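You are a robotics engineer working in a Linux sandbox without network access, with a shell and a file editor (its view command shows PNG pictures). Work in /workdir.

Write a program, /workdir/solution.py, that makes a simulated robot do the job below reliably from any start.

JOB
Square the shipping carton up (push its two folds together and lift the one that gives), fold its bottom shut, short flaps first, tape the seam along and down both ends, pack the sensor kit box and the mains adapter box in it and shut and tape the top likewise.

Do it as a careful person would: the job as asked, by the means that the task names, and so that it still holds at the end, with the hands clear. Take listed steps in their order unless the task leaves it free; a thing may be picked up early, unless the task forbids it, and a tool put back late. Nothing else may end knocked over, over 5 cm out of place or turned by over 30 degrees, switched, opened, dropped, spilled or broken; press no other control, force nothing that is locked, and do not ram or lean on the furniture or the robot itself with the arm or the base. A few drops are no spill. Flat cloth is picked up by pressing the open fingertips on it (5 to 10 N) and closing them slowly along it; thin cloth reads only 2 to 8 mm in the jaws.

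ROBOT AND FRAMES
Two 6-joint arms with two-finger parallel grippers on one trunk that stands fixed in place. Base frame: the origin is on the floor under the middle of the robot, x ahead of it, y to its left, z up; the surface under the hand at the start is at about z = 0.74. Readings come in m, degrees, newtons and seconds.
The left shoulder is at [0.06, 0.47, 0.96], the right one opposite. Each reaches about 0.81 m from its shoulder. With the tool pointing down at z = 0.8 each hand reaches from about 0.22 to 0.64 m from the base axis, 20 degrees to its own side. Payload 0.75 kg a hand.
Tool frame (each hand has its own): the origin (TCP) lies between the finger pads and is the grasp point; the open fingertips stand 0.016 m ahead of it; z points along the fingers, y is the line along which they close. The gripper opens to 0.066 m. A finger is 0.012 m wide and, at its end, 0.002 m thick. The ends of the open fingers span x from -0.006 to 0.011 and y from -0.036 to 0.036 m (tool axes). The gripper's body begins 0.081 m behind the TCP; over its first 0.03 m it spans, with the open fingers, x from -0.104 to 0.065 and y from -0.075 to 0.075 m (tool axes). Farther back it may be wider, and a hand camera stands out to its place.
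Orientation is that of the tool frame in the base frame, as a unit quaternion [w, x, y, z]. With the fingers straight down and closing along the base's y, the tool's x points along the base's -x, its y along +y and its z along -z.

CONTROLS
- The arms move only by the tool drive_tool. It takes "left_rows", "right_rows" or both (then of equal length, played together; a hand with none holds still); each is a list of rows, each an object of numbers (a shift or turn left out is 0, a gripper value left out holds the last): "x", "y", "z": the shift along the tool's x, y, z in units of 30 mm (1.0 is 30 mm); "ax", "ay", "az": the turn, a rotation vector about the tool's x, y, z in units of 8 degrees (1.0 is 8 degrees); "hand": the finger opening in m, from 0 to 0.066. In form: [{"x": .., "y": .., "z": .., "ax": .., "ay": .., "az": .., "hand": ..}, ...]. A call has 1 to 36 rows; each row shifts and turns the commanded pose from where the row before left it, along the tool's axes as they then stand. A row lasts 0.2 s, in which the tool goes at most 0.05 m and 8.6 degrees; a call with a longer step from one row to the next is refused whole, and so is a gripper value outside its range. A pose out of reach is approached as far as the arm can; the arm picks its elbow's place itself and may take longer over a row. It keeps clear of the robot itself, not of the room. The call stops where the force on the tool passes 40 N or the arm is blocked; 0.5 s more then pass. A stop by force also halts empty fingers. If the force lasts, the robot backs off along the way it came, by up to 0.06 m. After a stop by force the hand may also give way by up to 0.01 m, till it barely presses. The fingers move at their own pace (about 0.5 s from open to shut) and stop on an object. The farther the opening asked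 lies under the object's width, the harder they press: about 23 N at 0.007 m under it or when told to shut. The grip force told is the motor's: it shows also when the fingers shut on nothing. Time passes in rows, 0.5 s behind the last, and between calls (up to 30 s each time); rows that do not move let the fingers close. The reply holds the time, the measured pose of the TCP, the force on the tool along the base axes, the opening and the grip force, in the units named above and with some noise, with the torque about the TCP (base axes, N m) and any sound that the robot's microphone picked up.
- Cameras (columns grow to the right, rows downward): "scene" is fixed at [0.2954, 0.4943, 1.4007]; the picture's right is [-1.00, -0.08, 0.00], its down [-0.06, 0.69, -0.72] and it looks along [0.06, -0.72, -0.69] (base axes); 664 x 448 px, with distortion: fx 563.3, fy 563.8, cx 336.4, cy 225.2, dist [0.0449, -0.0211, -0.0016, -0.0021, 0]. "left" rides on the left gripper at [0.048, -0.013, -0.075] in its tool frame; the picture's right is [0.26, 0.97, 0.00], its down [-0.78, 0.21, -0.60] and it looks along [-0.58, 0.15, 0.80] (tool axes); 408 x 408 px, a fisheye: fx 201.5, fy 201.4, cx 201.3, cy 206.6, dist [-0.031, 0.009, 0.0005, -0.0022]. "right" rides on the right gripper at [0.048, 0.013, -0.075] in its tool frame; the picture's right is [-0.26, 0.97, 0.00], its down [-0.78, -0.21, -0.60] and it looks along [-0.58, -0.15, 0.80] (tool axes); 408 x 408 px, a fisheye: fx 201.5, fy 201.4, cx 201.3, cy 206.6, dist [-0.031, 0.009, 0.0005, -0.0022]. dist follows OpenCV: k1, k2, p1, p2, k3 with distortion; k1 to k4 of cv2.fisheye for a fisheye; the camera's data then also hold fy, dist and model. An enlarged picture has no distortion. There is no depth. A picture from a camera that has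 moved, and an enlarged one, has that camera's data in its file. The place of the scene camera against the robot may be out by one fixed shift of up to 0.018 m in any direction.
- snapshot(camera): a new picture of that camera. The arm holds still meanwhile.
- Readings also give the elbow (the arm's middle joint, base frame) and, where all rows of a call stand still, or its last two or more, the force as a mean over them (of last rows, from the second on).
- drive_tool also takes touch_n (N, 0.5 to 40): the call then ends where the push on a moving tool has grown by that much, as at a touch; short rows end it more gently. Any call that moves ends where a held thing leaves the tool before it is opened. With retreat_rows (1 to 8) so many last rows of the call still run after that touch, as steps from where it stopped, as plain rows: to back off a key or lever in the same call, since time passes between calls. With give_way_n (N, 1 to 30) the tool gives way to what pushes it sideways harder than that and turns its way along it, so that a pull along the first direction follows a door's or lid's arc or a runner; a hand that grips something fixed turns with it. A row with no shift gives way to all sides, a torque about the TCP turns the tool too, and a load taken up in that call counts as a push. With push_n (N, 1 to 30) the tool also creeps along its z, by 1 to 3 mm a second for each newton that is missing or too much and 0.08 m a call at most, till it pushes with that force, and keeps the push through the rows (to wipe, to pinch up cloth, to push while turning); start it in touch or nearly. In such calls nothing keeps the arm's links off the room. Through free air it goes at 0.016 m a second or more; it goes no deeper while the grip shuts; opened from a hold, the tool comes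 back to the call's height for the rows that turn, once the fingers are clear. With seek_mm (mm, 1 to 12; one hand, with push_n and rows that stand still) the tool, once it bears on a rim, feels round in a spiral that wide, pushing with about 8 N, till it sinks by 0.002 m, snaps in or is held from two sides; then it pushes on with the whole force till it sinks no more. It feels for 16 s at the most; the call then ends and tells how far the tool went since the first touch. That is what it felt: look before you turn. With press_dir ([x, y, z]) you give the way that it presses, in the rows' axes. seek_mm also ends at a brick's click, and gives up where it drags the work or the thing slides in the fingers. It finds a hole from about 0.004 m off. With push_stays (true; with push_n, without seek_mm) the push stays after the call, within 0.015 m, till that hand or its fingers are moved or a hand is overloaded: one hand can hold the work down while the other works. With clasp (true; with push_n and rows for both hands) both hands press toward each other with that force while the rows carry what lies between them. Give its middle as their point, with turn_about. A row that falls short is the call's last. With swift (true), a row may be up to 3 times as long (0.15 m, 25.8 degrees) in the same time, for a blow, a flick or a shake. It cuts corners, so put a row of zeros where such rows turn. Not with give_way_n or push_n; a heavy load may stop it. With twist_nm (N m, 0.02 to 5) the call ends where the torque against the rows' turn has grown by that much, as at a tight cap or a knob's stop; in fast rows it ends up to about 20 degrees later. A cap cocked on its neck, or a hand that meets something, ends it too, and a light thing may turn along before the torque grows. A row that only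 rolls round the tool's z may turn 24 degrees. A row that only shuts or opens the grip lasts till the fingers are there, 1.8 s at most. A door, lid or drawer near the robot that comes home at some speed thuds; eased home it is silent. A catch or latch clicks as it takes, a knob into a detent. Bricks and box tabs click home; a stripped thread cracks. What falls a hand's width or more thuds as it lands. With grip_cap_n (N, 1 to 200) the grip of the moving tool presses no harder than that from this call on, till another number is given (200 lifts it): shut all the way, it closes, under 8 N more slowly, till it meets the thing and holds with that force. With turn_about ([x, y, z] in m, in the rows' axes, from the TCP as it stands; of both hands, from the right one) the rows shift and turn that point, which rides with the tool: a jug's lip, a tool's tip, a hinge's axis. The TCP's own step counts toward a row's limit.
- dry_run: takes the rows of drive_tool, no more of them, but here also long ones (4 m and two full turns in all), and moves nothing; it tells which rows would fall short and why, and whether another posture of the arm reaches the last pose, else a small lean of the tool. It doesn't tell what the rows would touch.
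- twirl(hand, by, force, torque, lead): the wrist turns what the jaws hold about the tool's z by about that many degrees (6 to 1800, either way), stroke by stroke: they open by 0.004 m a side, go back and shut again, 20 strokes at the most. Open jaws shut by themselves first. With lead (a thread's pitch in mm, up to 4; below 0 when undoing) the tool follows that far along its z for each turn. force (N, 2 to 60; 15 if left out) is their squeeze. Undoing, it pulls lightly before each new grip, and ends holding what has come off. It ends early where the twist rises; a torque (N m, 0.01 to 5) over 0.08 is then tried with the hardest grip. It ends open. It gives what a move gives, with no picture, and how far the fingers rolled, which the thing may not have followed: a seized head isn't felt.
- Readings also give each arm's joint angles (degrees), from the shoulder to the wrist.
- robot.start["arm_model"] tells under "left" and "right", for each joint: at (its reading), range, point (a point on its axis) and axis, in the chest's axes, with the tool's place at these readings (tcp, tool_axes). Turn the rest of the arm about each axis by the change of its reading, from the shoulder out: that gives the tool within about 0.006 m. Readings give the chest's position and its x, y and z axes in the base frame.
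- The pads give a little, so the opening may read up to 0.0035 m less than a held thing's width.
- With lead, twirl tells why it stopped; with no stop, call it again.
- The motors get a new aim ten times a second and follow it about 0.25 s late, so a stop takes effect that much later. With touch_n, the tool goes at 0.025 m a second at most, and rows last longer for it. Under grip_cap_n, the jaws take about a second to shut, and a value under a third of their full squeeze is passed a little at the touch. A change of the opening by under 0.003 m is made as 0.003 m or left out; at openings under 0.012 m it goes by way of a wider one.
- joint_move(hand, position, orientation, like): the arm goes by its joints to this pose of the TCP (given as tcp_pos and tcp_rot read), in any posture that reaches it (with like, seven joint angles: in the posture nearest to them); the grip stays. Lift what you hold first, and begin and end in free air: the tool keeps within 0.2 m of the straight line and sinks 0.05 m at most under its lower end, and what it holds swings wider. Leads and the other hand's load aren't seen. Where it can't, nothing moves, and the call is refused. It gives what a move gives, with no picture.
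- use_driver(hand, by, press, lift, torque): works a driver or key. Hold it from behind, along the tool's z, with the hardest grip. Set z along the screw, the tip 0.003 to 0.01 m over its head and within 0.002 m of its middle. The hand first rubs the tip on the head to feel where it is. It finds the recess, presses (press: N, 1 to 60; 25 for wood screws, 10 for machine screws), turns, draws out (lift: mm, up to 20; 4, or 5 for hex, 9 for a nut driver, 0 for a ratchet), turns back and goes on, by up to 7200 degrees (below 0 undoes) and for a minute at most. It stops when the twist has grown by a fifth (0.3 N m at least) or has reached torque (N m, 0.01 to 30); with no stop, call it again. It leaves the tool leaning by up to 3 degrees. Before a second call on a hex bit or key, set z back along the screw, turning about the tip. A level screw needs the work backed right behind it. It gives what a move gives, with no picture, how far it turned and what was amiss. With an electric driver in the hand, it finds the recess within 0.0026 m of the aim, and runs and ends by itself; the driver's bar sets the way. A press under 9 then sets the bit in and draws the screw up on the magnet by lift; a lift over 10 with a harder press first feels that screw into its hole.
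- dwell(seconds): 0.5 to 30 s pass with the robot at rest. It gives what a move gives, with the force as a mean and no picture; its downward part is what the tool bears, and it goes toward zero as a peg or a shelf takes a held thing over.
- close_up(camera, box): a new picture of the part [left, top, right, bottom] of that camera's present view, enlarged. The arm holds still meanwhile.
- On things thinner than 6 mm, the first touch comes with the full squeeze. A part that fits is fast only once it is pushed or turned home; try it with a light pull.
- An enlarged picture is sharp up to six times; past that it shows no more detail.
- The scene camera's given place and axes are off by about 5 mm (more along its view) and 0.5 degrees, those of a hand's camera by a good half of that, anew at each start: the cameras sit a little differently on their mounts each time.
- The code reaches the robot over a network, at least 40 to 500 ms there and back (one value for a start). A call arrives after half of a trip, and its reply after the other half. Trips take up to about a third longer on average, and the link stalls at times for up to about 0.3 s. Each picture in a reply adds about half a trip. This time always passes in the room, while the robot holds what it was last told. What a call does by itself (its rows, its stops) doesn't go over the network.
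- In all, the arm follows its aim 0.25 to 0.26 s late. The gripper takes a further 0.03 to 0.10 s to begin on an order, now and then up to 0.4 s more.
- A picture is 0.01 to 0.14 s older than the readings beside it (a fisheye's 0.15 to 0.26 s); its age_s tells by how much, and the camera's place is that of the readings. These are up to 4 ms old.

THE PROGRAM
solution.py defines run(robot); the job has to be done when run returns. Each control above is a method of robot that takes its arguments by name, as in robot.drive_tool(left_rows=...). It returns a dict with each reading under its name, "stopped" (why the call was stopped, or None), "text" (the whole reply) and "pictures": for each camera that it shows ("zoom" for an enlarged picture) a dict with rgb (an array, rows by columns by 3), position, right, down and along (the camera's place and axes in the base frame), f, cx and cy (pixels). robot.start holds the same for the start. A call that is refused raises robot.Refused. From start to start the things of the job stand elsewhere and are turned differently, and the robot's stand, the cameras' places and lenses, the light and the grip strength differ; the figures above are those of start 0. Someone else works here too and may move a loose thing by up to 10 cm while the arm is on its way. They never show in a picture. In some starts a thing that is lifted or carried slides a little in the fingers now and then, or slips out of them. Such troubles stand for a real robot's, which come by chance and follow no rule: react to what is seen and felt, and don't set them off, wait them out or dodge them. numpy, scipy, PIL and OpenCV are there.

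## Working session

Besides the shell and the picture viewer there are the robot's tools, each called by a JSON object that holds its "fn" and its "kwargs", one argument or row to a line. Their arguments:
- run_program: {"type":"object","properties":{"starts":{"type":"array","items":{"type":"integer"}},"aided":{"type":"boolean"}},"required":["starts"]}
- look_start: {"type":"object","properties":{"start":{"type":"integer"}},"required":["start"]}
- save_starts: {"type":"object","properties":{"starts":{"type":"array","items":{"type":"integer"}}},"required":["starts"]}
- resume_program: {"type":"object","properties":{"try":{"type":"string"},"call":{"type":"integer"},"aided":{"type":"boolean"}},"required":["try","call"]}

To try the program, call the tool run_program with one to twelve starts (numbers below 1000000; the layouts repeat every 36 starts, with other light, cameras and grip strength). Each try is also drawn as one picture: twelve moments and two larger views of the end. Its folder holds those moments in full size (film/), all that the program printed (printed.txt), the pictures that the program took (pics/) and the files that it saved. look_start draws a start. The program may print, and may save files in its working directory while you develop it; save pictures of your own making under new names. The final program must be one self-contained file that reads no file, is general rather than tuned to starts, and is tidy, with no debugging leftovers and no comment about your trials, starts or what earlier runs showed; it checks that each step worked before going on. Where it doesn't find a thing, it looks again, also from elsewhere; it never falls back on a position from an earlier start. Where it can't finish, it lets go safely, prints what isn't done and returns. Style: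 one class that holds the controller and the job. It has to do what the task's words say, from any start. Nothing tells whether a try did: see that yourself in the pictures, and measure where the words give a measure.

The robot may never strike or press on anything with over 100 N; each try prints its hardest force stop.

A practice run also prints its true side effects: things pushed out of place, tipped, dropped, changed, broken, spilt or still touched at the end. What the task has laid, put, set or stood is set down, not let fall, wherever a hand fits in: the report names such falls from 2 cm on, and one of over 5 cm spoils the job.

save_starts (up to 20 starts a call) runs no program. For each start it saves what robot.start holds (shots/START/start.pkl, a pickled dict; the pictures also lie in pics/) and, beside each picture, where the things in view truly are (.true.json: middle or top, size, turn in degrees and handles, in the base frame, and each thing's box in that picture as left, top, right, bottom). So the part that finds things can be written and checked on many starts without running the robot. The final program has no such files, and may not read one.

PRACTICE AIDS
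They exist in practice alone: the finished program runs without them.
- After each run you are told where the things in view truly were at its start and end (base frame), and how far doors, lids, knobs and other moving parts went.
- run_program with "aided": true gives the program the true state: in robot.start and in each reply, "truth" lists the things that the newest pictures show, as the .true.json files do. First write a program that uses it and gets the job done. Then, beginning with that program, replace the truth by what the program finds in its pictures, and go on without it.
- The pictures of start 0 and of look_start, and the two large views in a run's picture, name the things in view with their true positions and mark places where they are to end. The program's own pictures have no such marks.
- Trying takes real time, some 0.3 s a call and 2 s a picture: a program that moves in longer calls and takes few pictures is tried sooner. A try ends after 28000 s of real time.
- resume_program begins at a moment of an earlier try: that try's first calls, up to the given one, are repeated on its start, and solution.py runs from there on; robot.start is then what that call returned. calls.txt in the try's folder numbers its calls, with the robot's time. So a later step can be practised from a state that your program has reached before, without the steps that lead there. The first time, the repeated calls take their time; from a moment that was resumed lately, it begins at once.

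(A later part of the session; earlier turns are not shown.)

```bash
cd /workdir && cat src/e_job.py
```

```text
class Job(Sight):
    def __init__(self, robot):
        super().__init__(robot)
        self.stance, self.flaps, self.shear = "flat", dict.fromkeys(FLAPS, 0.0), 0.0
        self.last_seen, self.packed = [], set()
        self.pitches = cycle((58, 54, 61))
        self.gun_home, self.strip_laid, self.steer = None, False, 0.0

    def station(self):
        return float(np.clip(0.39, self.edge + 0.11, self.edge + 0.21))

    def middle(self):
        return vec(self.station(), 0, 90)

    # ---- the two boxes

    def grips_on(self, name):
        centre, yaw = self.things[name]
        tools = [(aim(yaw + back, pitch, roll), 1 + pitch / 45 - roll / 900) for back in (0, 180) for pitch in (90, 76, 62, 48)
                 for roll in (0, 180)]
        return [(h, [(centre + Z * up - R[:, 2] * off, R) for up, off in ((0.012, 0.08), (0.012, 0), (0.07, 0))], merit)
                for h in HANDS for R, merit in tools]

    def pick(self, name, grips):
        """Lift a box by the best of the grips that `grips(name)` offers; gives the hand."""
        for _ in range(4):
            choice = self.choose(grips(name), [name], 0.066)
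            hand, way = choice[:2]
            before, yaw = self.things[name]
            self.approach(choice, grip=0.066)
            if self.recheck(name, [self.look(hand)]) < 0.02:
                break
        else:
            raise Trouble(f"the {name} doesn't stay put")
        self.note("pick " + name)
        centre, now = self.things[name]
        swing = turn(2, wrap(now - yaw, 180))
        way = [(centre + swing @ (p - before), swing @ R) for p, R in way]
        self.go(0.015, **{hand: blend(way[0], way[1], 0.6)})
        self.settle(hand)
        self.go(0.01, **{hand: way[1]})
        self.grip(**{hand: 0.03})
        if not 0.037 < self.opening(hand) < 0.059:
            self.release(hand)
            raise Trouble(f"the grip on the {name} missed")
        p, R = self.pose(hand)
        self.hold(hand, name, R.T @ (centre - p) * (1, 0, 1), way[1][1].T @ turn(2, now), BOX_BALLS)
        del self.solids[name]
        self.go(0.012, **{hand: way[2]})
        return hand

    def hold(self, hand, name, offset, axes, balls):
        """Note what a hand holds, and where its middle and its axes lie in the tool's frame."""
        self.held[hand] = dict(name=name, offset=offset, axes=axes, width=self.opening(hand),
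                               balls=np.c_[offset + balls[:, :3] @ axes.T, balls[:, 3]])

    def draw_nearer(self, name):
        """Draw a box that can't be gripped where it lies into the open, with a fingertip on its lid."""
        centre, yaw = self.things[name]
        pull = 0.08 * unit(vec(self.station(), 0.05, centre[2]) - centre)
        options = []
        for h in HANDS:
            point = centre + Z * 0.02 + heading(yaw) * 0.015 * np.sign(heading(yaw) @ pull)
            for swing, pitch, roll in product((0, -25, 25), (47, 55, 70), (90, -90)):
                R = aim(bearing(point - self.shoulder[h]) + swing, pitch, roll)
                moves = (Z * 0.04, 0 * Z, pull, pull + Z * 0.05)
                options.append((h, [tips_at(point + move, R) for move in moves], 1))
        (hand, way), = self.approach(self.choose(options, [name], 0), grip=0).items()
        self.go(0.008, push={hand: -5 * Z}, **{hand: way[1]})
        self.go(0.008, **{hand: way[2]})
        self.go(0.012, push={hand: np.zeros(3)}, **{hand: way[3]})
        self.note_place(name, (*(centre + pull)[:2], yaw))
        self.shift(0.02, {hand: 0.066}, **{hand: -0.06 * way[3][1][:, 2]})
        self.recheck(name, [self.look(hand)])

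    def put_on_deck(self, hand):
        name, offset, axes = (self.held[hand][key] for key in ("name", "offset", "axes"))
        spot = vec(0.10, 0.08, DECK + 0.02) if name == ADAPTER else vec(0.09, -0.02, DECK + 0.02)
        options = [(hand, [(spot + Z * up - R @ offset, R) for up in (0.06, 0.003, 0.07)], 1)
                   for yaw in range(0, 360, 30) for R in [turn(2, yaw) @ axes.T]]
        way = self.approach(self.choose(options, ["load"]))[hand]
        self.go(0.008, **{hand: way[1]})
        self.release(hand)
        self.note_place(name, (*spot[:2], bearing(way[0][1] @ axes[:, 0])), DECK)
        self.go(0.015, **{hand: way[2]})
        self.stand_by(hand)

    def park(self, name):
        """Set a box aside on the robot's deck, which clears the table and brings it within the left hand's reach."""
        if self.things[name][0][2] > DECK and self.choose(self.deck_grips(name), [name], 0.066)[0]:
            return
        for _ in range(3):
            if self.choose(self.grips_on(name), [name], 0.066)[3] > 3:
                break
            self.draw_nearer(name)
        self.put_on_deck(self.pick(name, self.grips_on))

    # ---- opening the carton

    def see_pack(self):
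        centre = self.things[PACK][0]
        attitudes = [(yaw, pitch) for pitch in (70, 58) for yaw in (55, 30, 80)]
        return self.recheck(PACK, [self.watch("right", centre, attitudes, 0.24)])

    def line_up_pack(self):
        """Slide the flat carton to the middle of the table, its folds to the left and right, under two fingertips."""
        goals = [vec(self.station(), y, TABLE + 0.007) for y in (-0.06, -0.03, 0, 0.03, 0.06)]
        goal = max(goals, key=lambda goal: min(10, *(choice[3] for choice in self.opening_choices(goal + Y * -0.015, -90, 54))))
        for _ in range(7):
            self.see_pack()
            self.note("pack")
            centre, yaw = self.things[PACK]
            move, swing = goal - centre, np.clip(wrap(-90 - yaw), -40, 40)
            if np.linalg.norm(move) < 0.025 and abs(swing) < 5:
                return
            choices = []
            for h in HANDS:
                options = []
                for turned, pitch, roll in product((0, 25, -25, 50), (75, 62, 50), (90, -90)):
                    out = heading(SIDE[h] * (90 + turned) - swing / 2)
                    arm = out * min((0.14, 0.085) / (abs(out @ turn(2, yaw))[:2] + 1e-6)) + Z * 0.001
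                    points = [centre + arm + Z * 0.045, centre + arm]
                    points += [goal + turn(2, swing * share) @ arm for share in (0, 0.5, 1)]
                    R = aim(bearing(goal + arm - self.shoulder[h]), pitch, roll)
                    if points[1][0] > self.edge + 0.02:
                        options.append((h, [tips_at(p, R) for p in points + [points[-1] + Z * 0.05]], 1 - abs(turned) / 100))
                choices.append(self.choose(options, [PACK, "table"], 0))
            ways = self.approach(*choices, grip=0)
            self.go(0.008, push={h: -5 * Z for h in HANDS}, **{h: ways[h][1] for h in HANDS})
            self.go(0.01, **{h: ways[h][2:-1] for h in HANDS})
            self.go(0.012, push={h: np.zeros(3) for h in HANDS}, **{h: ways[h][-1] for h in HANDS})
            self.note_place(PACK, (*goal[:2], yaw + swing))
            self.stand_by("left")
        raise Trouble("the flat carton doesn't slide into place")

    def opening_choices(self, centre, yaw, pitch):
        """Ways for the left hand to stop its fold, and for the right one to lift the other about the crease under it."""
        u, base = heading(yaw), vec(*centre[:2], TABLE)
        stops = [(-0.197, 0.06), (-0.197, 0.001), (-0.172, 0.001), (-0.22, 0.008), (-0.27, 0.04)]
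        lifts = [(0.194, 0.06, pitch), (0.194, 0.011 * heading(pitch)[0], pitch), (0.194, 0.011 * heading(pitch)[0], pitch)]
        lifts += [(*((0.04, 0.002) + 0.154 * heading(angle)[:2]), np.interp(angle, (12, 55, 110), (pitch, 78, 88))) for angle, _ in OPENING]
        lifts.append((0.035, 0.195, 86))
        left = [("left", [tips_at(base + u * s + Z * up, aim(yaw, 42, roll)) for s, up in stops], 1) for roll in (90, -90)]
        right = [("right", [tips_at(base + u * s + Z * up, aim(yaw + 180, p)) for s, up, p in lifts], 1)]
        return self.choose(left, [PACK, "table"], 0), self.choose(right, [PACK, "table"], 0.03)

    def lift_fold(self, pitch):
        """Push the folds together and lift the right one, which gives, until the walls stand past the square.

        With its heel on the table, a finger at this pitch meets the fold on its crease, where the least force does."""
        centre, yaw = self.things[PACK]
        u, free = heading(yaw), {h: np.zeros(3) for h in HANDS}
        left, right = self.opening_choices(centre, yaw, pitch)
        ways = {**self.approach(right, grip=0.03), **self.approach(left, grip=0)}
        self.go(0.012, **{h: (way[1][0] + Z * 0.012, way[1][1]) for h, way in ways.items()})
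        self.go(0.002, push={h: -4 * Z for h in HANDS}, **{h: (way[1][0] - Z * 0.002, way[1][1]) for h, way in ways.items()})
        rise = {h: self.pose(h)[0][2] - way[1][0][2] + 0.0012 for h, way in ways.items()}
        stop, lift = ([(p + Z * rise[h], R) for p, R in ways[h]] for h in HANDS)
        self.go(push=free, left=stop[1], right=lift[1])
        self.settle(*HANDS, within=0.001)
        self.note(f"pop rise {rise}")
        self.go(0.003, left=stop[2])
        self.go(push={"left": 4 * u, "right": -4 * u}, left=[stop[2]] * 6, right=lift[2])
        spans = []
        for k, (angle, force) in enumerate(OPENING):
            along, up, _ = force * heading(angle)
            poses = {"left": stop[2]} if k < 8 else {}
            self.go(0.008, push={"left": max(along, 1) * u - Z, "right": -along * u - up * Z}, right=lift[k + 3], **poses)
            spans.append(np.linalg.norm(self.tips("left") - self.tips("right")))
            self.note(f"pop {angle} {spans[-1]:.3f}")
            if spans[0] < 0.345 or (k == 4 and spans[4] > spans[1] - 0.01):
                self.go(0.01, push={"left": 3 * u - Z, "right": -3 * u}, left=stop[2], right=lift[3])
                self.go(0.01, push=free, left=stop[1::-1], right=[blend(lift[1], lift[0], 0.2), lift[0]])
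                raise Trouble("the flat carton doesn't open")
            if k == 5:
                del self.solids[PACK]
                self.place_carton("lying", *(centre - u * 0.03)[:2], yaw + 180, 20)
            if k == 7:
                self.go(0.015, push={"left": free["left"]}, left=stop[-2:])
        self.go(0.02, push=free, right=lift[-1])

    def square_up(self):
        if self.stance == "flat":
            self.line_up_pack()
            self.mark('lined')
            self.lift_fold(next(self.pitches))
        try:
            self.see_carton(spread=0.012, shear=12)
            require(self.shear < 50, "the carton has fallen flat again")
        except Trouble:
            self.stance, self.last_seen = "flat", []
            del self.solids["carton"]
            self.find(PACK)
            raise

    # ---- the opened carton

    def spot(self, along=0.0, across=0.0, up=0.0):
        """A point of the carton: along its seam to the left, across it to the near side, and up from its middle."""
        return self.carton[0] + self.carton[1] @ vec(along, across, up)

    def place_carton(self, stance, x, y, yaw, shear=0.0, **flaps):
        self.stance, self.place, self.shear = stance, vec(x, y, yaw), shear
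        self.flaps.update(flaps)
        self.carton = centre, C = carton_frame(stance, x, y, yaw, shear if stance == "lying" else 0)
        if stance == "lying":
            self.solids["carton"] = block(centre, (2 * (LONG + abs(C[:, 1] @ C[:, 0]) * WIDE), 0.25, 2 * (centre[2] - TABLE)), turn(2, yaw))
            return
        top = centre[2] + HIGH_HINGE
        self.solids["carton"] = block((x, y, (top + TABLE) / 2), (2 * (LONG + SKIN), 2 * (WIDE + SKIN), top - TABLE), C)
        for name, angle in self.flaps.items():
            hinge, axes = flap_frame(name, angle)
            size = (2 * abs(axes[:, 0] @ (LONG, WIDE, 0)), FLAP, 2 * SKIN)
            self.solids[name] = block(centre + C @ (hinge + axes[:, 1] * FLAP / 2), size, C @ axes)

    def carton_state(self, **flaps):
        return self.stance, np.r_[self.place, self.shear, list({**self.flaps, **flaps}.values())]

    def carton_views(self, *hands):
        point, turned = vec(*self.carton[0][:2], max(self.carton[0][2], 0.83)), wrap(self.place[2] - 90)
        return [self.watch(h, point, [(turned / (1 + (h == "left")) - SIDE[h] * yaw, pitch)
                                      for pitch in (50, 60, 42) for yaw in (55, 40, 70)], 0.27) for h in hands]

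    def fit_carton(self, views, stance, guess, spread, shear=3):
        """The carton's state near a guess, and the share of its outline that shows there."""
        shape = (shut_shape if min(guess[-2:]) > 80 else carton_shape)(stance)
        values, quality = self.locate(views, shape, guess, np.r_[spread, spread, 400 * spread, shear, [8] * 4])
        return values, quality * any(in_sight(view, vec(*values[:2], MIDDLE_HEIGHT[stance])) for view in views)

    def confirm_carton(self, hand):
        values, quality = self.fit_carton(self.carton_views(hand), *self.carton_state(), 0.008)
        if 'DRAW' in globals(): print('   confirm', ((values[:3] - self.place) * (1000, 1000, 1)).round(), round(quality, 2))
        require(quality > 0.42 and np.linalg.norm(values[:2] - self.place[:2]) < 0.02, "the carton has been moved")

    def see_carton(self, *others, spread=0.008, shear=3):
        """Fit the carton to new views and give these. It is as it should now be, as last seen, or in another given state."""
        states = [self.carton_state(), *self.last_seen, *others]
        for elsewhere in (False, True):
            views = self.overview("left", (75,)) + self.overview("right", (75,)) if elsewhere else self.carton_views(*HANDS)
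            fits = []
            for move in NEARBY:
                for stance, guess in states:
                    moved = guess + np.r_[move, np.zeros(5)]
                    fits.append((stance, *self.fit_carton(views, stance, moved, 0.018 if any(move) else spread, shear)))
                stance, values, quality = max(fits, key=lambda fit: fit[2])
                if quality > 0.53:
                    break
            if quality > 0.42:
                self.place_carton(stance, *values[:4], **dict(zip(FLAPS, values[4:])))
                self.last_seen = [self.carton_state()]
                self.seen(values, [fit[2] for fit in fits], states[0][1])
                return views
        raise Trouble("can't find the carton")

    def clasp_ways(self, end, rolls, tool_roll, contact, pitches, gaps=(0.035, 0.035)):
        """Both hands' poses for clasping the short walls and rolling the carton over about its seam to a new place."""
        first, last = self.place[2], end[2]
        start = vec(*self.place[:2], MIDDLE_HEIGHT[self.stance])
        finish = vec(*end[:2], MIDDLE_HEIGHT["inverted" if self.stance == "lying" else "upright"] + 0.003)
        a, b = (centre + turn(2, yaw) @ turn(0, roll) @ contact for centre, yaw, roll in zip((start, finish), (first, last), rolls))
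        middle = vec(*(a + b)[:2] / 2, 0.915)
        stages = [(a + Z * 0.03, first, 0, gaps), (a, first, 0, gaps), (a, first, 0, (0, 0)), (a + Z * 0.04, first, 0, (0, 0))]
< truncated lines 263-264 >
...+ Z * 0.03, last, 1, (0, 0)), (b, last, 1, (0, 0)), (b, last, 1, (0.035, 0.035)), (b + Z * 0.05, last, 1, (0.05, 0.05))]
        ways = {h: [] for h in HANDS}
        for point, yaw, share, offs in stages:
            C = turn(2, yaw) @ turn(0, rolls[0] + (rolls[1] - rolls[0]) * share)
            pitch = pitches[0] + (pitches[1] - pitches[0]) * (1 - np.cos(np.pi * share)) / 2
            for h, off in zip(HANDS, offs):
                tool = C @ aim(90 + 90 * SIDE[h], pitch, tool_roll)
                ways[h].append(tips_at(point + C[:, 0] * SIDE[h] * (LONG + SKIN + off), tool))
        return ways

    def clasp(self, choices, width, force):
        """Go through both hands' ways, pressing the fingertips on the short walls from the third pose on."""
        ways = self.approach(*choices, grip=width)
        across = [unit(left[0] - right[0]) * force for left, right in zip(ways["left"], ways["right"])]
        for part, pace, pressing in ((slice(1, 2), 0.016, 0), (slice(2, 3), 0.008, 1), (slice(3, 4), 0.012, 1),
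                                     (slice(4, -3), 0.013, 1), (slice(-3, -2), 0.008, 1), (slice(-2, None), 0.014, 0)):
            self.go(pace, push={h: -SIDE[h] * pressing * np.array(across[part]) for h in HANDS},
                    **{h: ways[h][part] for h in HANDS})
            self.note(f"clasp {part.start}")

    def on_carton(self, hand, ways, width, merits=None):
        options = [(hand, way, merit) for way, merit in zip(ways, merits or [1] * len(ways))]
        return self.choose(options, ["carton", *FLAPS], width)

    def from_above(self, hand, ways, width, merits):
        return self.on_carton(hand, [[(way[0][0] + Z * 0.05, way[0][1])] + way for way in ways], width, merits)

    def descend(self, *choices, grip):
        """Bring hands down along ways that were chosen from above, and give the rest of these ways by hand."""
        ways = {h: way[1:] for h, way in self.approach(*choices, grip=grip, exactly=False).items()}
        self.go(0.015, **{h: way[0] for h, way in ways.items()})
        self.settle(*ways)
        return ways

    def stand_up(self):
        """Clasp the lying carton square and stand it on its top flaps."""
        if self.stance == "lying":
            lean = WIDE * np.sin(np.radians(self.shear))
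            self.place[:2] += heading(self.place[2])[:2] * lean
            ways = self.clasp_ways(self.middle(), (-90, 0), 0, vec(0, -0.014, 0), (0, 0), (0.02, 0.025 + 2 * lean))
            self.clasp([self.on_carton(h, [ways[h]], 0.05) for h in HANDS], 0.05, 8)
            self.place_carton("inverted", *self.middle())
            self.see_carton(spread=0.012, shear=8)
        require(self.stance == "inverted", "the carton doesn't stand")

    def turn_over(self):
        if self.stance == "inverted":
            self.carry(self.middle())
            options = [self.clasp_ways(self.middle(), (0, roll), tool_roll, vec(0, 0, -0.018), (8, -8))
                       for roll in (180, -180) for tool_roll in (180, 0)]
            choices = max(([self.on_carton(h, [ways[h]], 0.05) for h in HANDS] for ways in options),
                          key=lambda pair: min(choice[3] for choice in pair))
            self.clasp(choices, 0.05, 6)
            self.place_carton("upright", *self.middle(), **dict.fromkeys(FLAPS, 0.0))
            self.see_carton(spread=0.012)
        require(self.stance == "upright", "the carton is still upside down")

    def carry_choices(self, start, end, lift):
        """Ways to move the carton between two fingertips. These grip the card when they meet it squarely or at a wide slant."""
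        stages = [(0, 0.03, 0.04), (0, 0, 0.03), (0, 0, 0)] + [(share, lift, 0) for share in np.linspace(0, 1, 4)]
        stages += [(1, 0.001, 0), (1, 0.001, 0.03), (1, 0.04, 0.05)]
        frames = [(*carton_frame(self.stance, *(start + (end - start) * share)), up, off) for share, up, off in stages]
        attitudes = list(product((0, 25, -25, 50, -50), (90, -90)))
        return [self.on_carton(h, [[tips_at(p + C @ (SIDE[h] * (LONG + SKIN + off), 0, 0.015 + up),
                                            C @ turn(0, cant) @ aim(90 + 90 * SIDE[h], 51, roll)) for p, C, up, off in frames]
                                   for cant, roll in attitudes], 0, [1 - abs(cant) / 200 for cant, _ in attitudes])
                for h in HANDS]

    def carry(self, end, within=0.012):
        """Move the carton to a place (x, y, yaw); once it is packed, it slides."""
        for _ in range(3):
            if np.linalg.norm((self.place - end) * (1, 1, 0.003)) < within:
                return
            self.clasp(self.carry_choices(self.place, vec(*end), 0.015 * (self.stance == "inverted")), 0, 4.5)
            self.place_carton(self.stance, *end)
            self.see_carton()

    # ---- flaps

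    def on_flap(self, name, angle, radius, off=0.0):
        """A point off the outer face of an upper flap that is folded in by `angle`, and the way to push it in."""
        hinge, axes = flap_frame(name, angle)
        return self.spot(*(hinge + axes @ (0, radius, SKIN + off))), -self.carton[1] @ axes[:, 2]

    def crease_choice(self, hand):
        """A way to fold a short flap right down with one finger and pinch it against its wall, so that it stays."""
        t, w = self.carton[1].T[:2]
        out = t * SIDE[hand]
        stages = [(self.flaps[hand], 0.035, 22)] + [(a, 0.002, lean) for a, lean in zip(SHORT_FOLD, (22, 20, 16, 12, 8, 8))]
        ways = []
        for pitch in (72, 64):
            way = []
            for angle, off, lean in stages:
                R = rotation(np.cross(Z, out) * np.radians(lean)) @ aim(bearing(-w), pitch)
                finger = R[:, 1] * np.sign(R[:, 1] @ out) * 0.034
                way.append(tips_at(self.on_flap(hand, angle, 0.045, off)[0] - w * 0.035 + finger, R))
            pinch = tips_at(self.spot(SIDE[hand] * (LONG - 0.002), -0.035, LOW_HINGE - 0.024), R)
            ways.append(way + [pinch, (pinch[0] + Z * 0.07 + out * 0.015, R), (pinch[0] + Z * 0.13 + out * 0.06, R)])
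        return self.from_above(hand, ways, 0.066, [1, 0.8])

    def flap_choice(self, hand, name, stages):
        """A way for closed fingertips, coming from their own side, through (angle, distance off) stages at a flap."""
        t, w = self.carton[1].T[:2]
        if name in HANDS:
            points = [self.on_flap(name, angle, 0.042, off)[0] - 0.035 * w for angle, off in stages]
            attitudes = product((0, 12, -12), (42, 34), (90, -90))
        else:
            points = [self.on_flap(name, angle, 0.052, off)[0] for angle, off in stages]
            attitudes = product(np.sign(stages[0][1]) * vec(12, 0, -15), (62, 55) if hand == "left" else (55, 46), (0,))
        ways = [[tips_at(p, aim(bearing(-SIDE[hand] * t) + swing, pitch, roll)) for p in points]
                for swing, pitch, roll in attitudes]
        return self.from_above(hand, ways, 0, [0.95 ** k for k in range(len(ways))])

    def near_flap_choice(self, stages, radius=0.052):
        """A way for both open fingertips of the left hand on the near flap, which keeps the carton from turning."""
        t, w = self.carton[1].T[:2]
        points = [self.on_flap("near", angle, radius, off)[0] + 0.014 * t for angle, off in stages]
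        ways = [[tips_at(p, aim(bearing(-w), pitch)) for p in points] for pitch in (30, 38)]
        return self.from_above("left", ways, 0.066, [1, 0.8])

    def fold(self, ways, names, angles, force):
        """Go on through the hands' ways, each hand pushing its flap through its row of angles against its spring."""
        push = {h: [force * min(k / 2, 1) * self.on_flap(names[h], min(angle, 90), 0)[1] for k, angle in enumerate(row)]
                for h, row in angles.items()}
        self.go(0.01, push={h: push[h][0] for h in ways}, **{h: ways[h][1] for h in ways})
        self.note("fold 0")
        self.go(0.009, push={h: push[h][1:] for h in ways}, **{h: ways[h][2:len(angles[h]) + 1] for h in ways})
        self.note("fold end")

    def fold_short_flaps(self, *creasing):
        """Fold both short flaps in. The named hands crease theirs; another stays on its flap and holds the carton down."""
        angles = {h: SHORT_FOLD if h in creasing else (0, 25, 50, 75, 95, 116) for h in HANDS}
        ways = {}
        for h in HANDS:
            stages = [(self.flaps[h], 0.035)] + [(a, 0.001) for a in angles[h]]
            choice = self.crease_choice(h) if h in creasing else self.flap_choice(h, h, stages)
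            ways.update(self.descend(choice, grip=0.066 * (h in creasing)))
        self.fold(ways, {h: h for h in HANDS}, angles, 4)
        self.go(0.01, push={h: -7 * Z * (h not in creasing) for h in HANDS},
                **{h: ways[h][-3 if h in creasing else -1] for h in HANDS})
        self.note("short down")
        self.grip(**dict.fromkeys(creasing, 0.004))
        self.note("pinched")
        self.grip(**dict.fromkeys(creasing, 0.066))
        self.go(0.02, **{h: ways[h][-2:] for h in creasing})
        self.place_carton(self.stance, *self.place, left=98, right=98)

    def fold_long_flap(self, hand):
        """Fold the near flap with the left hand or the far one with the right, and stay on it; gives the way off."""
        name = "near" if hand == "left" else "far"
        angles = np.linspace(np.clip(self.flaps[name] - 15, -12, 30), 90, 6)
        stages = [(angles[0], 0.04)] + [(a, 0.005) for a in angles] + [(65, 0.005), (40, 0.015), (25, 0.05)]
        choice = self.near_flap_choice(stages) if hand == "left" else self.flap_choice(hand, name, stages)
        ways = self.descend(choice, grip=0.066 * (hand == "left"))
        self.fold(ways, {hand: name}, {hand: angles}, 2.7)
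        self.go(push={hand: -8 * Z}, **{hand: [self.goal(hand)] * 2})
        self.place_carton(self.stance, *self.place, **{name: 90})
        self.note("long down")
        return {hand: ways[hand][-3:]}

    def let_up(self, ways, *others):
        """Leave the long flaps. They spring back halfway, where they still keep the short ones in."""
        self.go(0.012, push={h: np.zeros(3) for h in ways}, **ways)
        place, names = self.place, ["near" if h == "left" else "far" for h in ways]
        self.place_carton(self.stance, *place, **dict.fromkeys(names, 50))
        self.see_carton(*others)
        if np.linalg.norm(self.place[:2] - place[:2]) > 0.03:
            self.place_carton(self.stance, *self.place, **dict.fromkeys(names, 15))
            self.last_seen = [self.carton_state(**{name: 0}) for name in names]
            raise Trouble("the carton slid away under a flap")

    def folded(self, *names):
        return all(self.flaps[name] > (68 if name in HANDS else 28) for name in names)

    def shut_bottom(self):
        """The empty carton slides easily, so one hand always backs it against the other."""
        if not self.folded(*HANDS):
            self.carry(self.middle(), 0.025)
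            self.fold_short_flaps(*HANDS)
            self.see_carton()
            self.mark('short')
        require(self.folded(*HANDS), "a short flap stands out")
        self.carry(self.middle(), 0.025)
        clear, backing = self.descend(self.near_flap_choice([(0, 0.04), (0, 0)], -0.015), grip=0.066)["left"]
        self.go(0.008, left=backing)
        off = self.fold_long_flap("right")
        self.go(0.015, left=clear)
        self.let_up({**off, **self.fold_long_flap("left")})
        require(self.folded("near", "far"), "a long flap doesn't stay in")

    def shut_top(self):
        """Over the boxes the right flap can't be creased, so it is held until the near flap keeps it in."""
        if not self.folded("near"):
            self.carry(self.middle(), 0.025)
            jammed = self.carton_state(left=95, right=55, near=0)
            self.fold_short_flaps("left")
            off = self.fold_long_flap("left")
            self.shift(0.012, right=0.04 * Z - 0.06 * self.carton[1][:, 0])
            self.let_up(off, jammed)
            self.mark('near')
        require(self.folded("near", *HANDS), "the first three flaps don't stay in")
        if not self.folded("far"):
            self.carry(self.middle(), 0.05)
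            self.let_up({**self.fold_long_flap("left"), **self.fold_long_flap("right")})
        require(self.folded("far"), "the far flap doesn't stay in")

    def splay_long_flaps(self):
        """Bend the long flaps outwards, so that a hand fits into the carton."""
        names, angles = {"left": "near", "right": "far"}, (0, -25, -50, -72)
        stages = [(0, -0.03)] + [(a, -0.007) for a in angles] + [(-25, -0.03)]
        t = self.carton[1][:, 0]
        ways = self.descend(*(self.flap_choice(h, names[h], stages) for h in HANDS), grip=0)
        self.fold(ways, names, {h: angles for h in HANDS}, -2.5)
        self.go(0.012, push={h: np.zeros(3) for h in HANDS}, **{h: ways[h][-1] for h in HANDS})
        self.shift(0.02, **{h: Z * 0.06 + SIDE[h] * 0.02 * t for h in HANDS})
        self.place_carton(self.stance, *self.place, near=-32, far=-32)
        self.see_carton()

    # ---- packing

    def deck_grips(self, name):
        centre, yaw = self.things[name]
        return [("left", [(centre + Z * up, aim(yaw + back, 83)) for up in (0.09, 0.021, 0.08)], 1) for back in (0, 180)]

    def is_packed(self, name):
        centre, C = self.carton
        return np.all(abs((self.things[name][0] - centre) @ C)[:2] < (LONG, WIDE))

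    def pack(self, name):
        """Take a box from the deck and set it down in the carton, across the seam."""
        if not self.is_packed(name):
            self.park(name)
            self.carry(self.middle(), 0.025)
            if max(self.flaps["near"], self.flaps["far"]) > -18:
                self.splay_long_flaps()
            require(max(self.flaps["near"], self.flaps["far"]) < -18, "the long flaps don't stay open")
            self.pick(name, self.deck_grips)
            self.confirm_carton("right")
            w, way = self.carton[1][:, 1], []
            for along, height, lean in SET_DOWN[name]:
                R = rotation(w * np.radians(lean)) @ aim(bearing(-w), 83)
                way.append((vec(*self.spot(along)[:2], TABLE + height) - R @ self.held["left"]["offset"], R))
            self.approach(self.choose([("left", way, 1)], ["load", "carton", *FLAPS], 0.066))
            for pose in way[1:]:
                self.go(0.008, left=pose)
                self.note("lower " + name)
                require(self.pose("left")[0][2] - pose[0][2] < 0.02, f"the {name} doesn't go down into the carton")
            self.release("left")
            self.note_place(name, (*self.spot(along)[:2], bearing(w)))
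            self.go(0.01, left=way[-2::-1])
            self.recheck(name, [self.look("left")])
            self.see_carton()
            require(self.is_packed(name), f"the {name} isn't in the carton")
        del self.solids[name]
        self.packed.add(name)
```

```bash
cd /workdir && sed -n 258,268p src/e_job.py && cat src/f_tape.py
```

```text
        start = vec(*self.place[:2], MIDDLE_HEIGHT[self.stance])
        finish = vec(*end[:2], MIDDLE_HEIGHT["inverted" if self.stance == "lying" else "upright"] + 0.003)
        a, b = (centre + turn(2, yaw) @ turn(0, roll) @ contact for centre, yaw, roll in zip((start, finish), (first, last), rolls))
        middle = vec(*(a + b)[:2] / 2, 0.915)
        stages = [(a + Z * 0.03, first, 0, gaps), (a, first, 0, gaps), (a, first, 0, (0, 0)), (a + Z * 0.04, first, 0, (0, 0))]
        stages += [(middle, (first + last) / 2, share, (0, 0)) for share in np.linspace(0, 1, 7)]
        stages += [(b + Z * 0.03, last, 1, (0, 0)), (b, last, 1, (0, 0)), (b, last, 1, (0.035, 0.035)), (b + Z * 0.05, last, 1, (0.05, 0.05))]
        ways = {h: [] for h in HANDS}
        for point, yaw, share, offs in stages:
            C = turn(2, yaw) @ turn(0, rolls[0] + (rolls[1] - rolls[0]) * share)
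            pitch = pitches[0] + (pitches[1] - pitches[0]) * (1 - np.cos(np.pi * share)) / 2
class Tape(Job):
    # ---- the tape gun

    def gun_choice(self, centre, yaw):
        G = turn(2, yaw)
        options = [("right", [(centre + G @ GRASP + Z * up, turn(2, skew) @ G @ GUN_TOOL) for up in (0.06, 0, 0.06)],
                    0.9 ** abs(skew)) for skew in (0, 3, -3, 6, -6, 9, -9)]
        return self.choose(options, [GUN, "handle", "table", "load"], 0.06, bends=(1,))

    def hold_gun(self, offset, axes):
        self.gun_in_hand = offset, axes
        self.hold("right", GUN, offset, axes, GUN_BALLS)
        self.working_point["right"] = offset + axes @ ROLLER

    def see_gun_in_hand(self):
        """Measure where the gun's origin and its axes lie in the tool's frame."""
        view = dict(self.look("right"), slopes=np.zeros((6, 12)))
        (p, R), (offset, axes) = self.pose("right"), self.gun_in_hand

        def held(v):
            spin = axes @ rotation(np.radians(v[3:]))
            return offset + axes @ (v[:3] + GRASP) - spin @ GRASP, spin

        values, quality = self.locate([view], lambda v: gun_shape(p + R @ held(v)[0], R @ held(v)[1]),
                                      np.zeros(6), (0.005, 0.001, 0.004, 1.5, 6, 2))
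        if 'DRAW' in globals(): self._hand = values * (1000, 1000, 1000, 1, 1, 1), quality
        return held(values) if quality > 0.45 else self.gun_in_hand

    def close_on_handle(self, way):
        self.go(0.015, right=blend(way[0], way[1], 0.6))
        self.settle("right")
        self.go(0.01, right=way[1])
        self.settle("right")
        self.grip(right=0)
        if abs(self.opening("right") - 0.0215) > 0.004:
            self.release("right", 0.06)
            raise Trouble("the grip on the tape gun missed")
        del self.solids[GUN], self.solids["handle"]

    def take_gun(self):
        for _ in range(4):
            self.approach(self.gun_choice(*self.things[GUN]), grip=0.06)
            if self.recheck(GUN, [self.look("right")]) < 0.02:
                break
        self.note("pick " + GUN)
        hand, way = self.gun_choice(*self.things[GUN])[:2]
        self.gun_home = self.gun_home or self.things[GUN]
        require(hand and self.lie == "face up", "the tape gun can't be gripped as it lies")
        self.close_on_handle(way)
        self.hold_gun(-GUN_TOOL.T @ GRASP, GUN_TOOL.T)
        self.go(0.015, right=way[2])

    def return_gun(self):
        """Lay the gun back. Its head droops in the fingers, and is turned level again as it meets the table."""
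        centre, yaw = self.gun_home
        way = self.approach(self.gun_choice(centre, yaw))["right"]
        self.note("gun over")
        self.go(0.008, right=way[1], push={"right": -2 * Z})
        self.release("right", 0.06)
        self.note_place(GUN, (*centre[:2], yaw))
        self.gun_home = None
        self.go(0.015, right=way[2], push={"right": np.zeros(3)})

    def lay_gun_flat(self):
        """Tip a gun that stands on its edge onto its side with a fingertip, face up if there is room."""
        centre, yaw = self.things[GUN]
        G = turn(2, yaw) @ LIES[self.lie][0]
        top = vec(*(centre + G @ ROLL)[:2], TABLE + 0.095)
        options = [("right", [tips_at(top + side * G[:, 2] * off + Z * up, aim(bearing(top - self.shoulder["right"]), pitch))
                              for off, up in ((0.055, 0.05), (0.055, 0), (-0.035, 0), (-0.035, 0.06))], merit)
                   for (side, merit), pitch in product(((1, 1), (-1, 0.3)), (80, 60, 45))]
        way = self.approach(self.choose(options, [GUN, "handle"], 0), grip=0)["right"]
        self.go(0.008, right=way[1:])

    def hang_gun(self):
        """Lift the gun by the end of its handle, so that it swings down between the fingers."""
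        for _ in range(2):
            centre, yaw = self.things[GUN]
            G = turn(2, yaw) @ LIES[self.lie][0]
            end, options = centre + G @ TAIL, []
            for back, pitch, inward in product((0, 180), (90, 72, 55), (0, 0.08, 0.16)):
                R, upright = aim(yaw + back, pitch), aim(yaw + back, 90)
                top = end + unit((self.shoulder["right"] + 0.3 * X - end) * (1, 1, 0)) * inward + Z * 0.29
                options.append(("right", [(end - 0.07 * R[:, 2], R), (end, R), (end + 0.2 * Z, R), (top, upright)], pitch / 90 - inward))
            way = self.approach(self.choose(options, [GUN, "handle", "table"], 0.06), grip=0.06)["right"]
            if self.recheck(GUN, [self.look("right")]) < 0.006:
                break
        self.close_on_handle(way)
        side = np.sign(G[:, 1] @ way[1][1][:, 1])
        axes = np.column_stack([Z, side * Y, -side * X])
        self.hold_gun(-axes @ TAIL, axes)
        self.go(0.012, right=way[2:])

    def lay_hanging_gun(self):
        """Set the hanging gun's nose on the table near its place, and lower its handle so that it lies face up."""
        (centre, yaw), options = self.gun_home, []
        for nearer, turned in product((0.02, 0.06, 0.1), (0, 12, -12)):
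            G = turn(2, yaw + turned)
            nose = centre + G @ (NOSE - nearer * X)
            R = G @ turn(1, 90) @ self.gun_in_hand[1].T
            way = [(nose + G @ turn(1, angle) @ (TAIL - NOSE) + Z * up, R)
                   for angle, up in ((85, 0.025), (85, 0), (70, 0), (52, 0), (34, 0), (16, 0), (0, 0), (0, 0.08))]
            options.append(("right", way, 1 - nearer - abs(turned) / 200))
        way = self.approach(self.choose(options, ["load", "table"], 0.06))["right"]
        self.note("gun hangs")
        self.go(0.01, right=way[1:-1], push={"right": -2 * Z})
        self.release("right", 0.06)
        self.go(0.015, right=way[-1], push={"right": np.zeros(3)})

    def put_gun_back(self):
        """Lay the gun back in its place, from the hand or from wherever it has fallen."""
        for _ in range(8):
            if not self.gun_home:
                return
            if "right" in self.held:
                hanging = self.gun_in_hand[1][2, 0] > 0.99
                self.lay_hanging_gun() if hanging else self.return_gun()
                continue
            self.find(GUN, self.overview("right"))
            self.note("gun found")
            if not self.lie.startswith("face"):
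                self.lay_gun_flat()
            elif self.lie == "face up" and self.gun_choice(*self.things[GUN])[3] > 3:
                self.take_gun()
            else:
                self.hang_gun()
        require(not self.gun_home, "the tape gun isn't back in its place")

    # ---- taping

    def roller_at(self, along, up, lean):
        """The right hand's pose with the roller's axle at a place over the seam and the handle leaning ahead."""
        t, w = self.carton[1].T[:2]
        offset, axes = self.gun_in_hand
        tool = rotation(w * np.radians(lean)) @ np.column_stack([-Z, -t, w]) @ axes.T
        return self.spot(along, self.steer, up) - tool @ (offset + axes @ ROLLER), tool

    def holding_choice(self):
        """A way for the left hand to press both long flaps down, then to move aside and hold the carton by its rim."""
        yaw = self.place[2] + 180
        ways = [[tips_at(self.spot(along, across, HIGH_HINGE + SKIN + up), aim(yaw + swing, pitch))
                 for along, across, up, swing, pitch in ((0.01, 0, 0.08, 0, first), (0.01, 0, 0.04, 0, first), (0.01, 0, 0, 0, first),
                                                         (0.01, 0, 0.03, 0, first), (0.07, -0.03, 0.048, 0, first),
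                                                         (0.055, -0.052, 0.033, -48, 45), (0.055, -0.052, 0, -48, 45),
                                                         (0.055, -0.06, 0.05, -48, 45))] for first in (50, 57, 44)]
        return self.on_carton("left", ways, 0.06, [1, 0.9, 0.8])

    def taping_choice(self):
        way = [self.roller_at(*stage[:3]) for stage in TAPE_START + TAPE_ON + TAPE_OFF + TAPE_END + TAPE_CLEAR]
        return self.choose([("right", way, 1)], ["carton", *FLAPS], 0.02, bends=(1,))

    def taping_place(self):
        """The place and turn of the carton at which both arms can best tape it."""
        start, best = self.place.copy(), (0, None)
        sagged = GUN_TOOL.T @ turn(1, 10)
        self.gun_in_hand = -sagged @ GRASP, sagged
        for yaw, y, x in product((127, 122, 132), (-0.155, -0.135, -0.175), self.station() + vec(0, 0.025, -0.025)):
            self.place_carton(self.stance, x, y, yaw)
            score = min(self.taping_choice()[3], self.holding_choice()[3], 8)
            if score > best[0]:
                score = min(score, *(choice[3] for choice in self.carry_choices(start, self.place, 0.01)))
                if 'DRAW' in globals(): print('   station', self.place, round(score, 1))
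                best = max(best, (score, (x, y, yaw)), key=lambda option: option[0])
            if best[0] >= 8:
                break
        self.place_carton(self.stance, *start)
        if best[1] is None:
            raise Trouble("no room to tape the carton")
        return best[1]

    def roll(self, stages):
        """Take the roller through its stages. While the tape hangs on the carton, only a lost gun ends this."""
        t, bend = self.carton[1][:, 0], np.sign(self.target["right"][4])
        for along, up, lean, ahead, upward in stages:
            for change in (0, -2, 2, -4, 4, -7, 7):
                try:
                    self.go(0.006, right=self.roller_at(along, up, lean + change), push={"right": ahead * t + upward * Z})
                    break
                except Trouble:
                    require(not self.has_lost("right"), "the tape gun has slipped out")
                    if self.inverse("right", self.roller_at(along, up, lean + change), bend) is not None:
                        break
            self.note(f"roll {along} {up} {lean} {change}")

    def follow_seam(self, stages):
        """Roll through stages, and steer the roller back to the seam after each; tells how far it ends beside it."""
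        for stage in stages:
            self.roll([stage])
            (offset, axes), (p, R) = self.see_gun_in_hand(), self.pose("right")
            along, aside, _ = (p + R @ (offset + axes @ ROLLER) - self.carton[0]) @ self.carton[1]
            self.steer = np.clip(self.steer - 0.6 * aside, -0.02, 0.02)
            self.note(f"steer {aside * 1000:.0f} {self.steer * 1000:.0f}")
            if along < stage[0] - 0.045:
                self.shift(0.012, right=0.14 * Z)
                raise Trouble("the roller is stuck")
        return abs(aside)

    def lay_strip(self):
        """Lay one strip up the right end, along the seam and down the left end; tells whether it is in one piece."""
        self.approach(self.taping_choice(), exactly=False)
        self.confirm_carton("left")
        hold = self.approach(self.holding_choice(), grip=0.06)["left"]
        self.go(0.01, left=hold[1])
        self.go(0.008, left=hold[2], push={"left": -10 * Z})
        self.place_carton(self.stance, *self.place, near=90, far=90)
        self.note("held")
        self.hold_gun(*self.see_gun_in_hand())
        self.roll(TAPE_START[:1])
        self.settle("right")
        self.follow_seam(TAPE_START[1:])
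        self.heard = ""
        self.follow_seam(TAPE_ON)
        self.go(0.015, left=hold[3], push={"left": np.zeros(3)})
        self.go(0.015, {"left": 0}, left=hold[4:6])
        self.go(0.008, left=hold[6], push={"left": -11 * Z})
        self.mark('mid')
        self.follow_seam(TAPE_OFF)
        whole = "snap" not in self.heard
        for _ in range(3):
            if self.follow_seam(TAPE_END) < 0.009:
                break
        self.mark('laid')
        return whole

    def cut(self):
        """Lean the gun back onto its blade and draw it away; the roll is heard if the tape still hangs on."""
        for more in (0, 3, 6):
            self.roll([(along, up, lean - more, *push) for along, up, lean, *push in TAPE_CUT])
            self.heard = ""
            self.roll(TAPE_CLEAR[:1])
            if "rip" not in self.heard.rpartition("snap")[2]:
                break
        self.roll(TAPE_CLEAR[1:])
        self.shift(0.015, left=Z * 0.05)

    def shows_tape(self, views):
        """Whether the tape's colour lies on both long flaps all along the seam, and down both ends."""
        seam = [(along, HIGH_HINGE + SKIN, across) for along in np.linspace(-0.09, 0.09, 5) for across in (-0.008, 0.008)]
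        ends = [(side * (LONG + SKIN), up, 0) for side in (-1, 1) for up in (0.035, 0.02)]
        points = np.array([[self.spot(along, across, up) for across in (on, -0.05, 0.05)] for along, up, on in seam + ends])
        amber = [tints(view, points)[..., 2] @ (1, -0.5, -0.5) * in_sight(view, points[:, 0]) for view in views]
        if 'DRAW' in globals(): print('   tape', np.max(amber, 0).round(2))
        return np.max(amber, 0).min() > 0.12

    def tape(self):
        if not self.strip_laid:
            self.steer = 0.0
            self.carry(self.taping_place())
            self.mark('carried')
            self.take_gun()
            whole = self.lay_strip()
            self.cut()
            self.strip_laid = whole
        self.put_gun_back()
        views = self.see_carton()
        whole, self.strip_laid = self.strip_laid, False
        require(whole, "the tape was cut short")
        require(min(self.flaps["near"], self.flaps["far"]) > 68 and self.shows_tape(views), "the tape doesn't lie right")

    # ---- the job

    def recover(self):
        """After a mishap, get both hands free and empty, and see how things stand."""
        lost = [(h, thing["name"]) for h, thing in self.held.items() if self.has_lost(h)]
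        for hand, name in lost:
            self.release(hand)
        self.back_off()
        for hand in [h for h, thing in self.held.items() if thing["name"] in BOXES]:
            self.put_on_deck(hand)
        self.put_gun_back()
        if self.stance in ("inverted", "upright"):
            self.see_carton()
        for name in self.things.keys() & BOXES.keys() - self.solids.keys() - self.packed:
            self.find(name)

    def succeeds(self, what, step):
        for attempt in range(5):
            try:
                if attempt:
                    self.recover()
                step()
                return True
            except (Trouble, self.robot.Refused) as trouble:
                print(f"Could not {what}: {trouble}.")
                self.note("trouble")
        with suppress(Trouble):
            self.recover()
        return False

    def steps(self):
        return [("look over the table", self.survey),
                (f"set the {ADAPTER} aside", partial(self.park, ADAPTER)),
                (f"set the {KIT} aside", partial(self.park, KIT)),
                ("square the carton up", self.square_up),
                ("stand it on its top", self.stand_up),
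                ("fold its bottom shut", self.shut_bottom),
                ("tape its bottom", self.tape),
                ("turn it over", self.turn_over),
                (f"pack the {ADAPTER}", partial(self.pack, ADAPTER)),
                (f"pack the {KIT}", partial(self.pack, KIT)),
                ("fold its top shut", self.shut_top),
                ("tape its top", self.tape)]

    def work(self):
        steps = self.steps()
        while steps and self.succeeds(*steps[0]):
            self.mark(steps[0][0])
            del steps[0]
        for hand in HANDS:
            with suppress(Trouble):
                self.stand_by(hand)
        print("Not done: " + "; ".join(what for what, _ in steps) + "." if steps else "The carton is packed and taped.")
```

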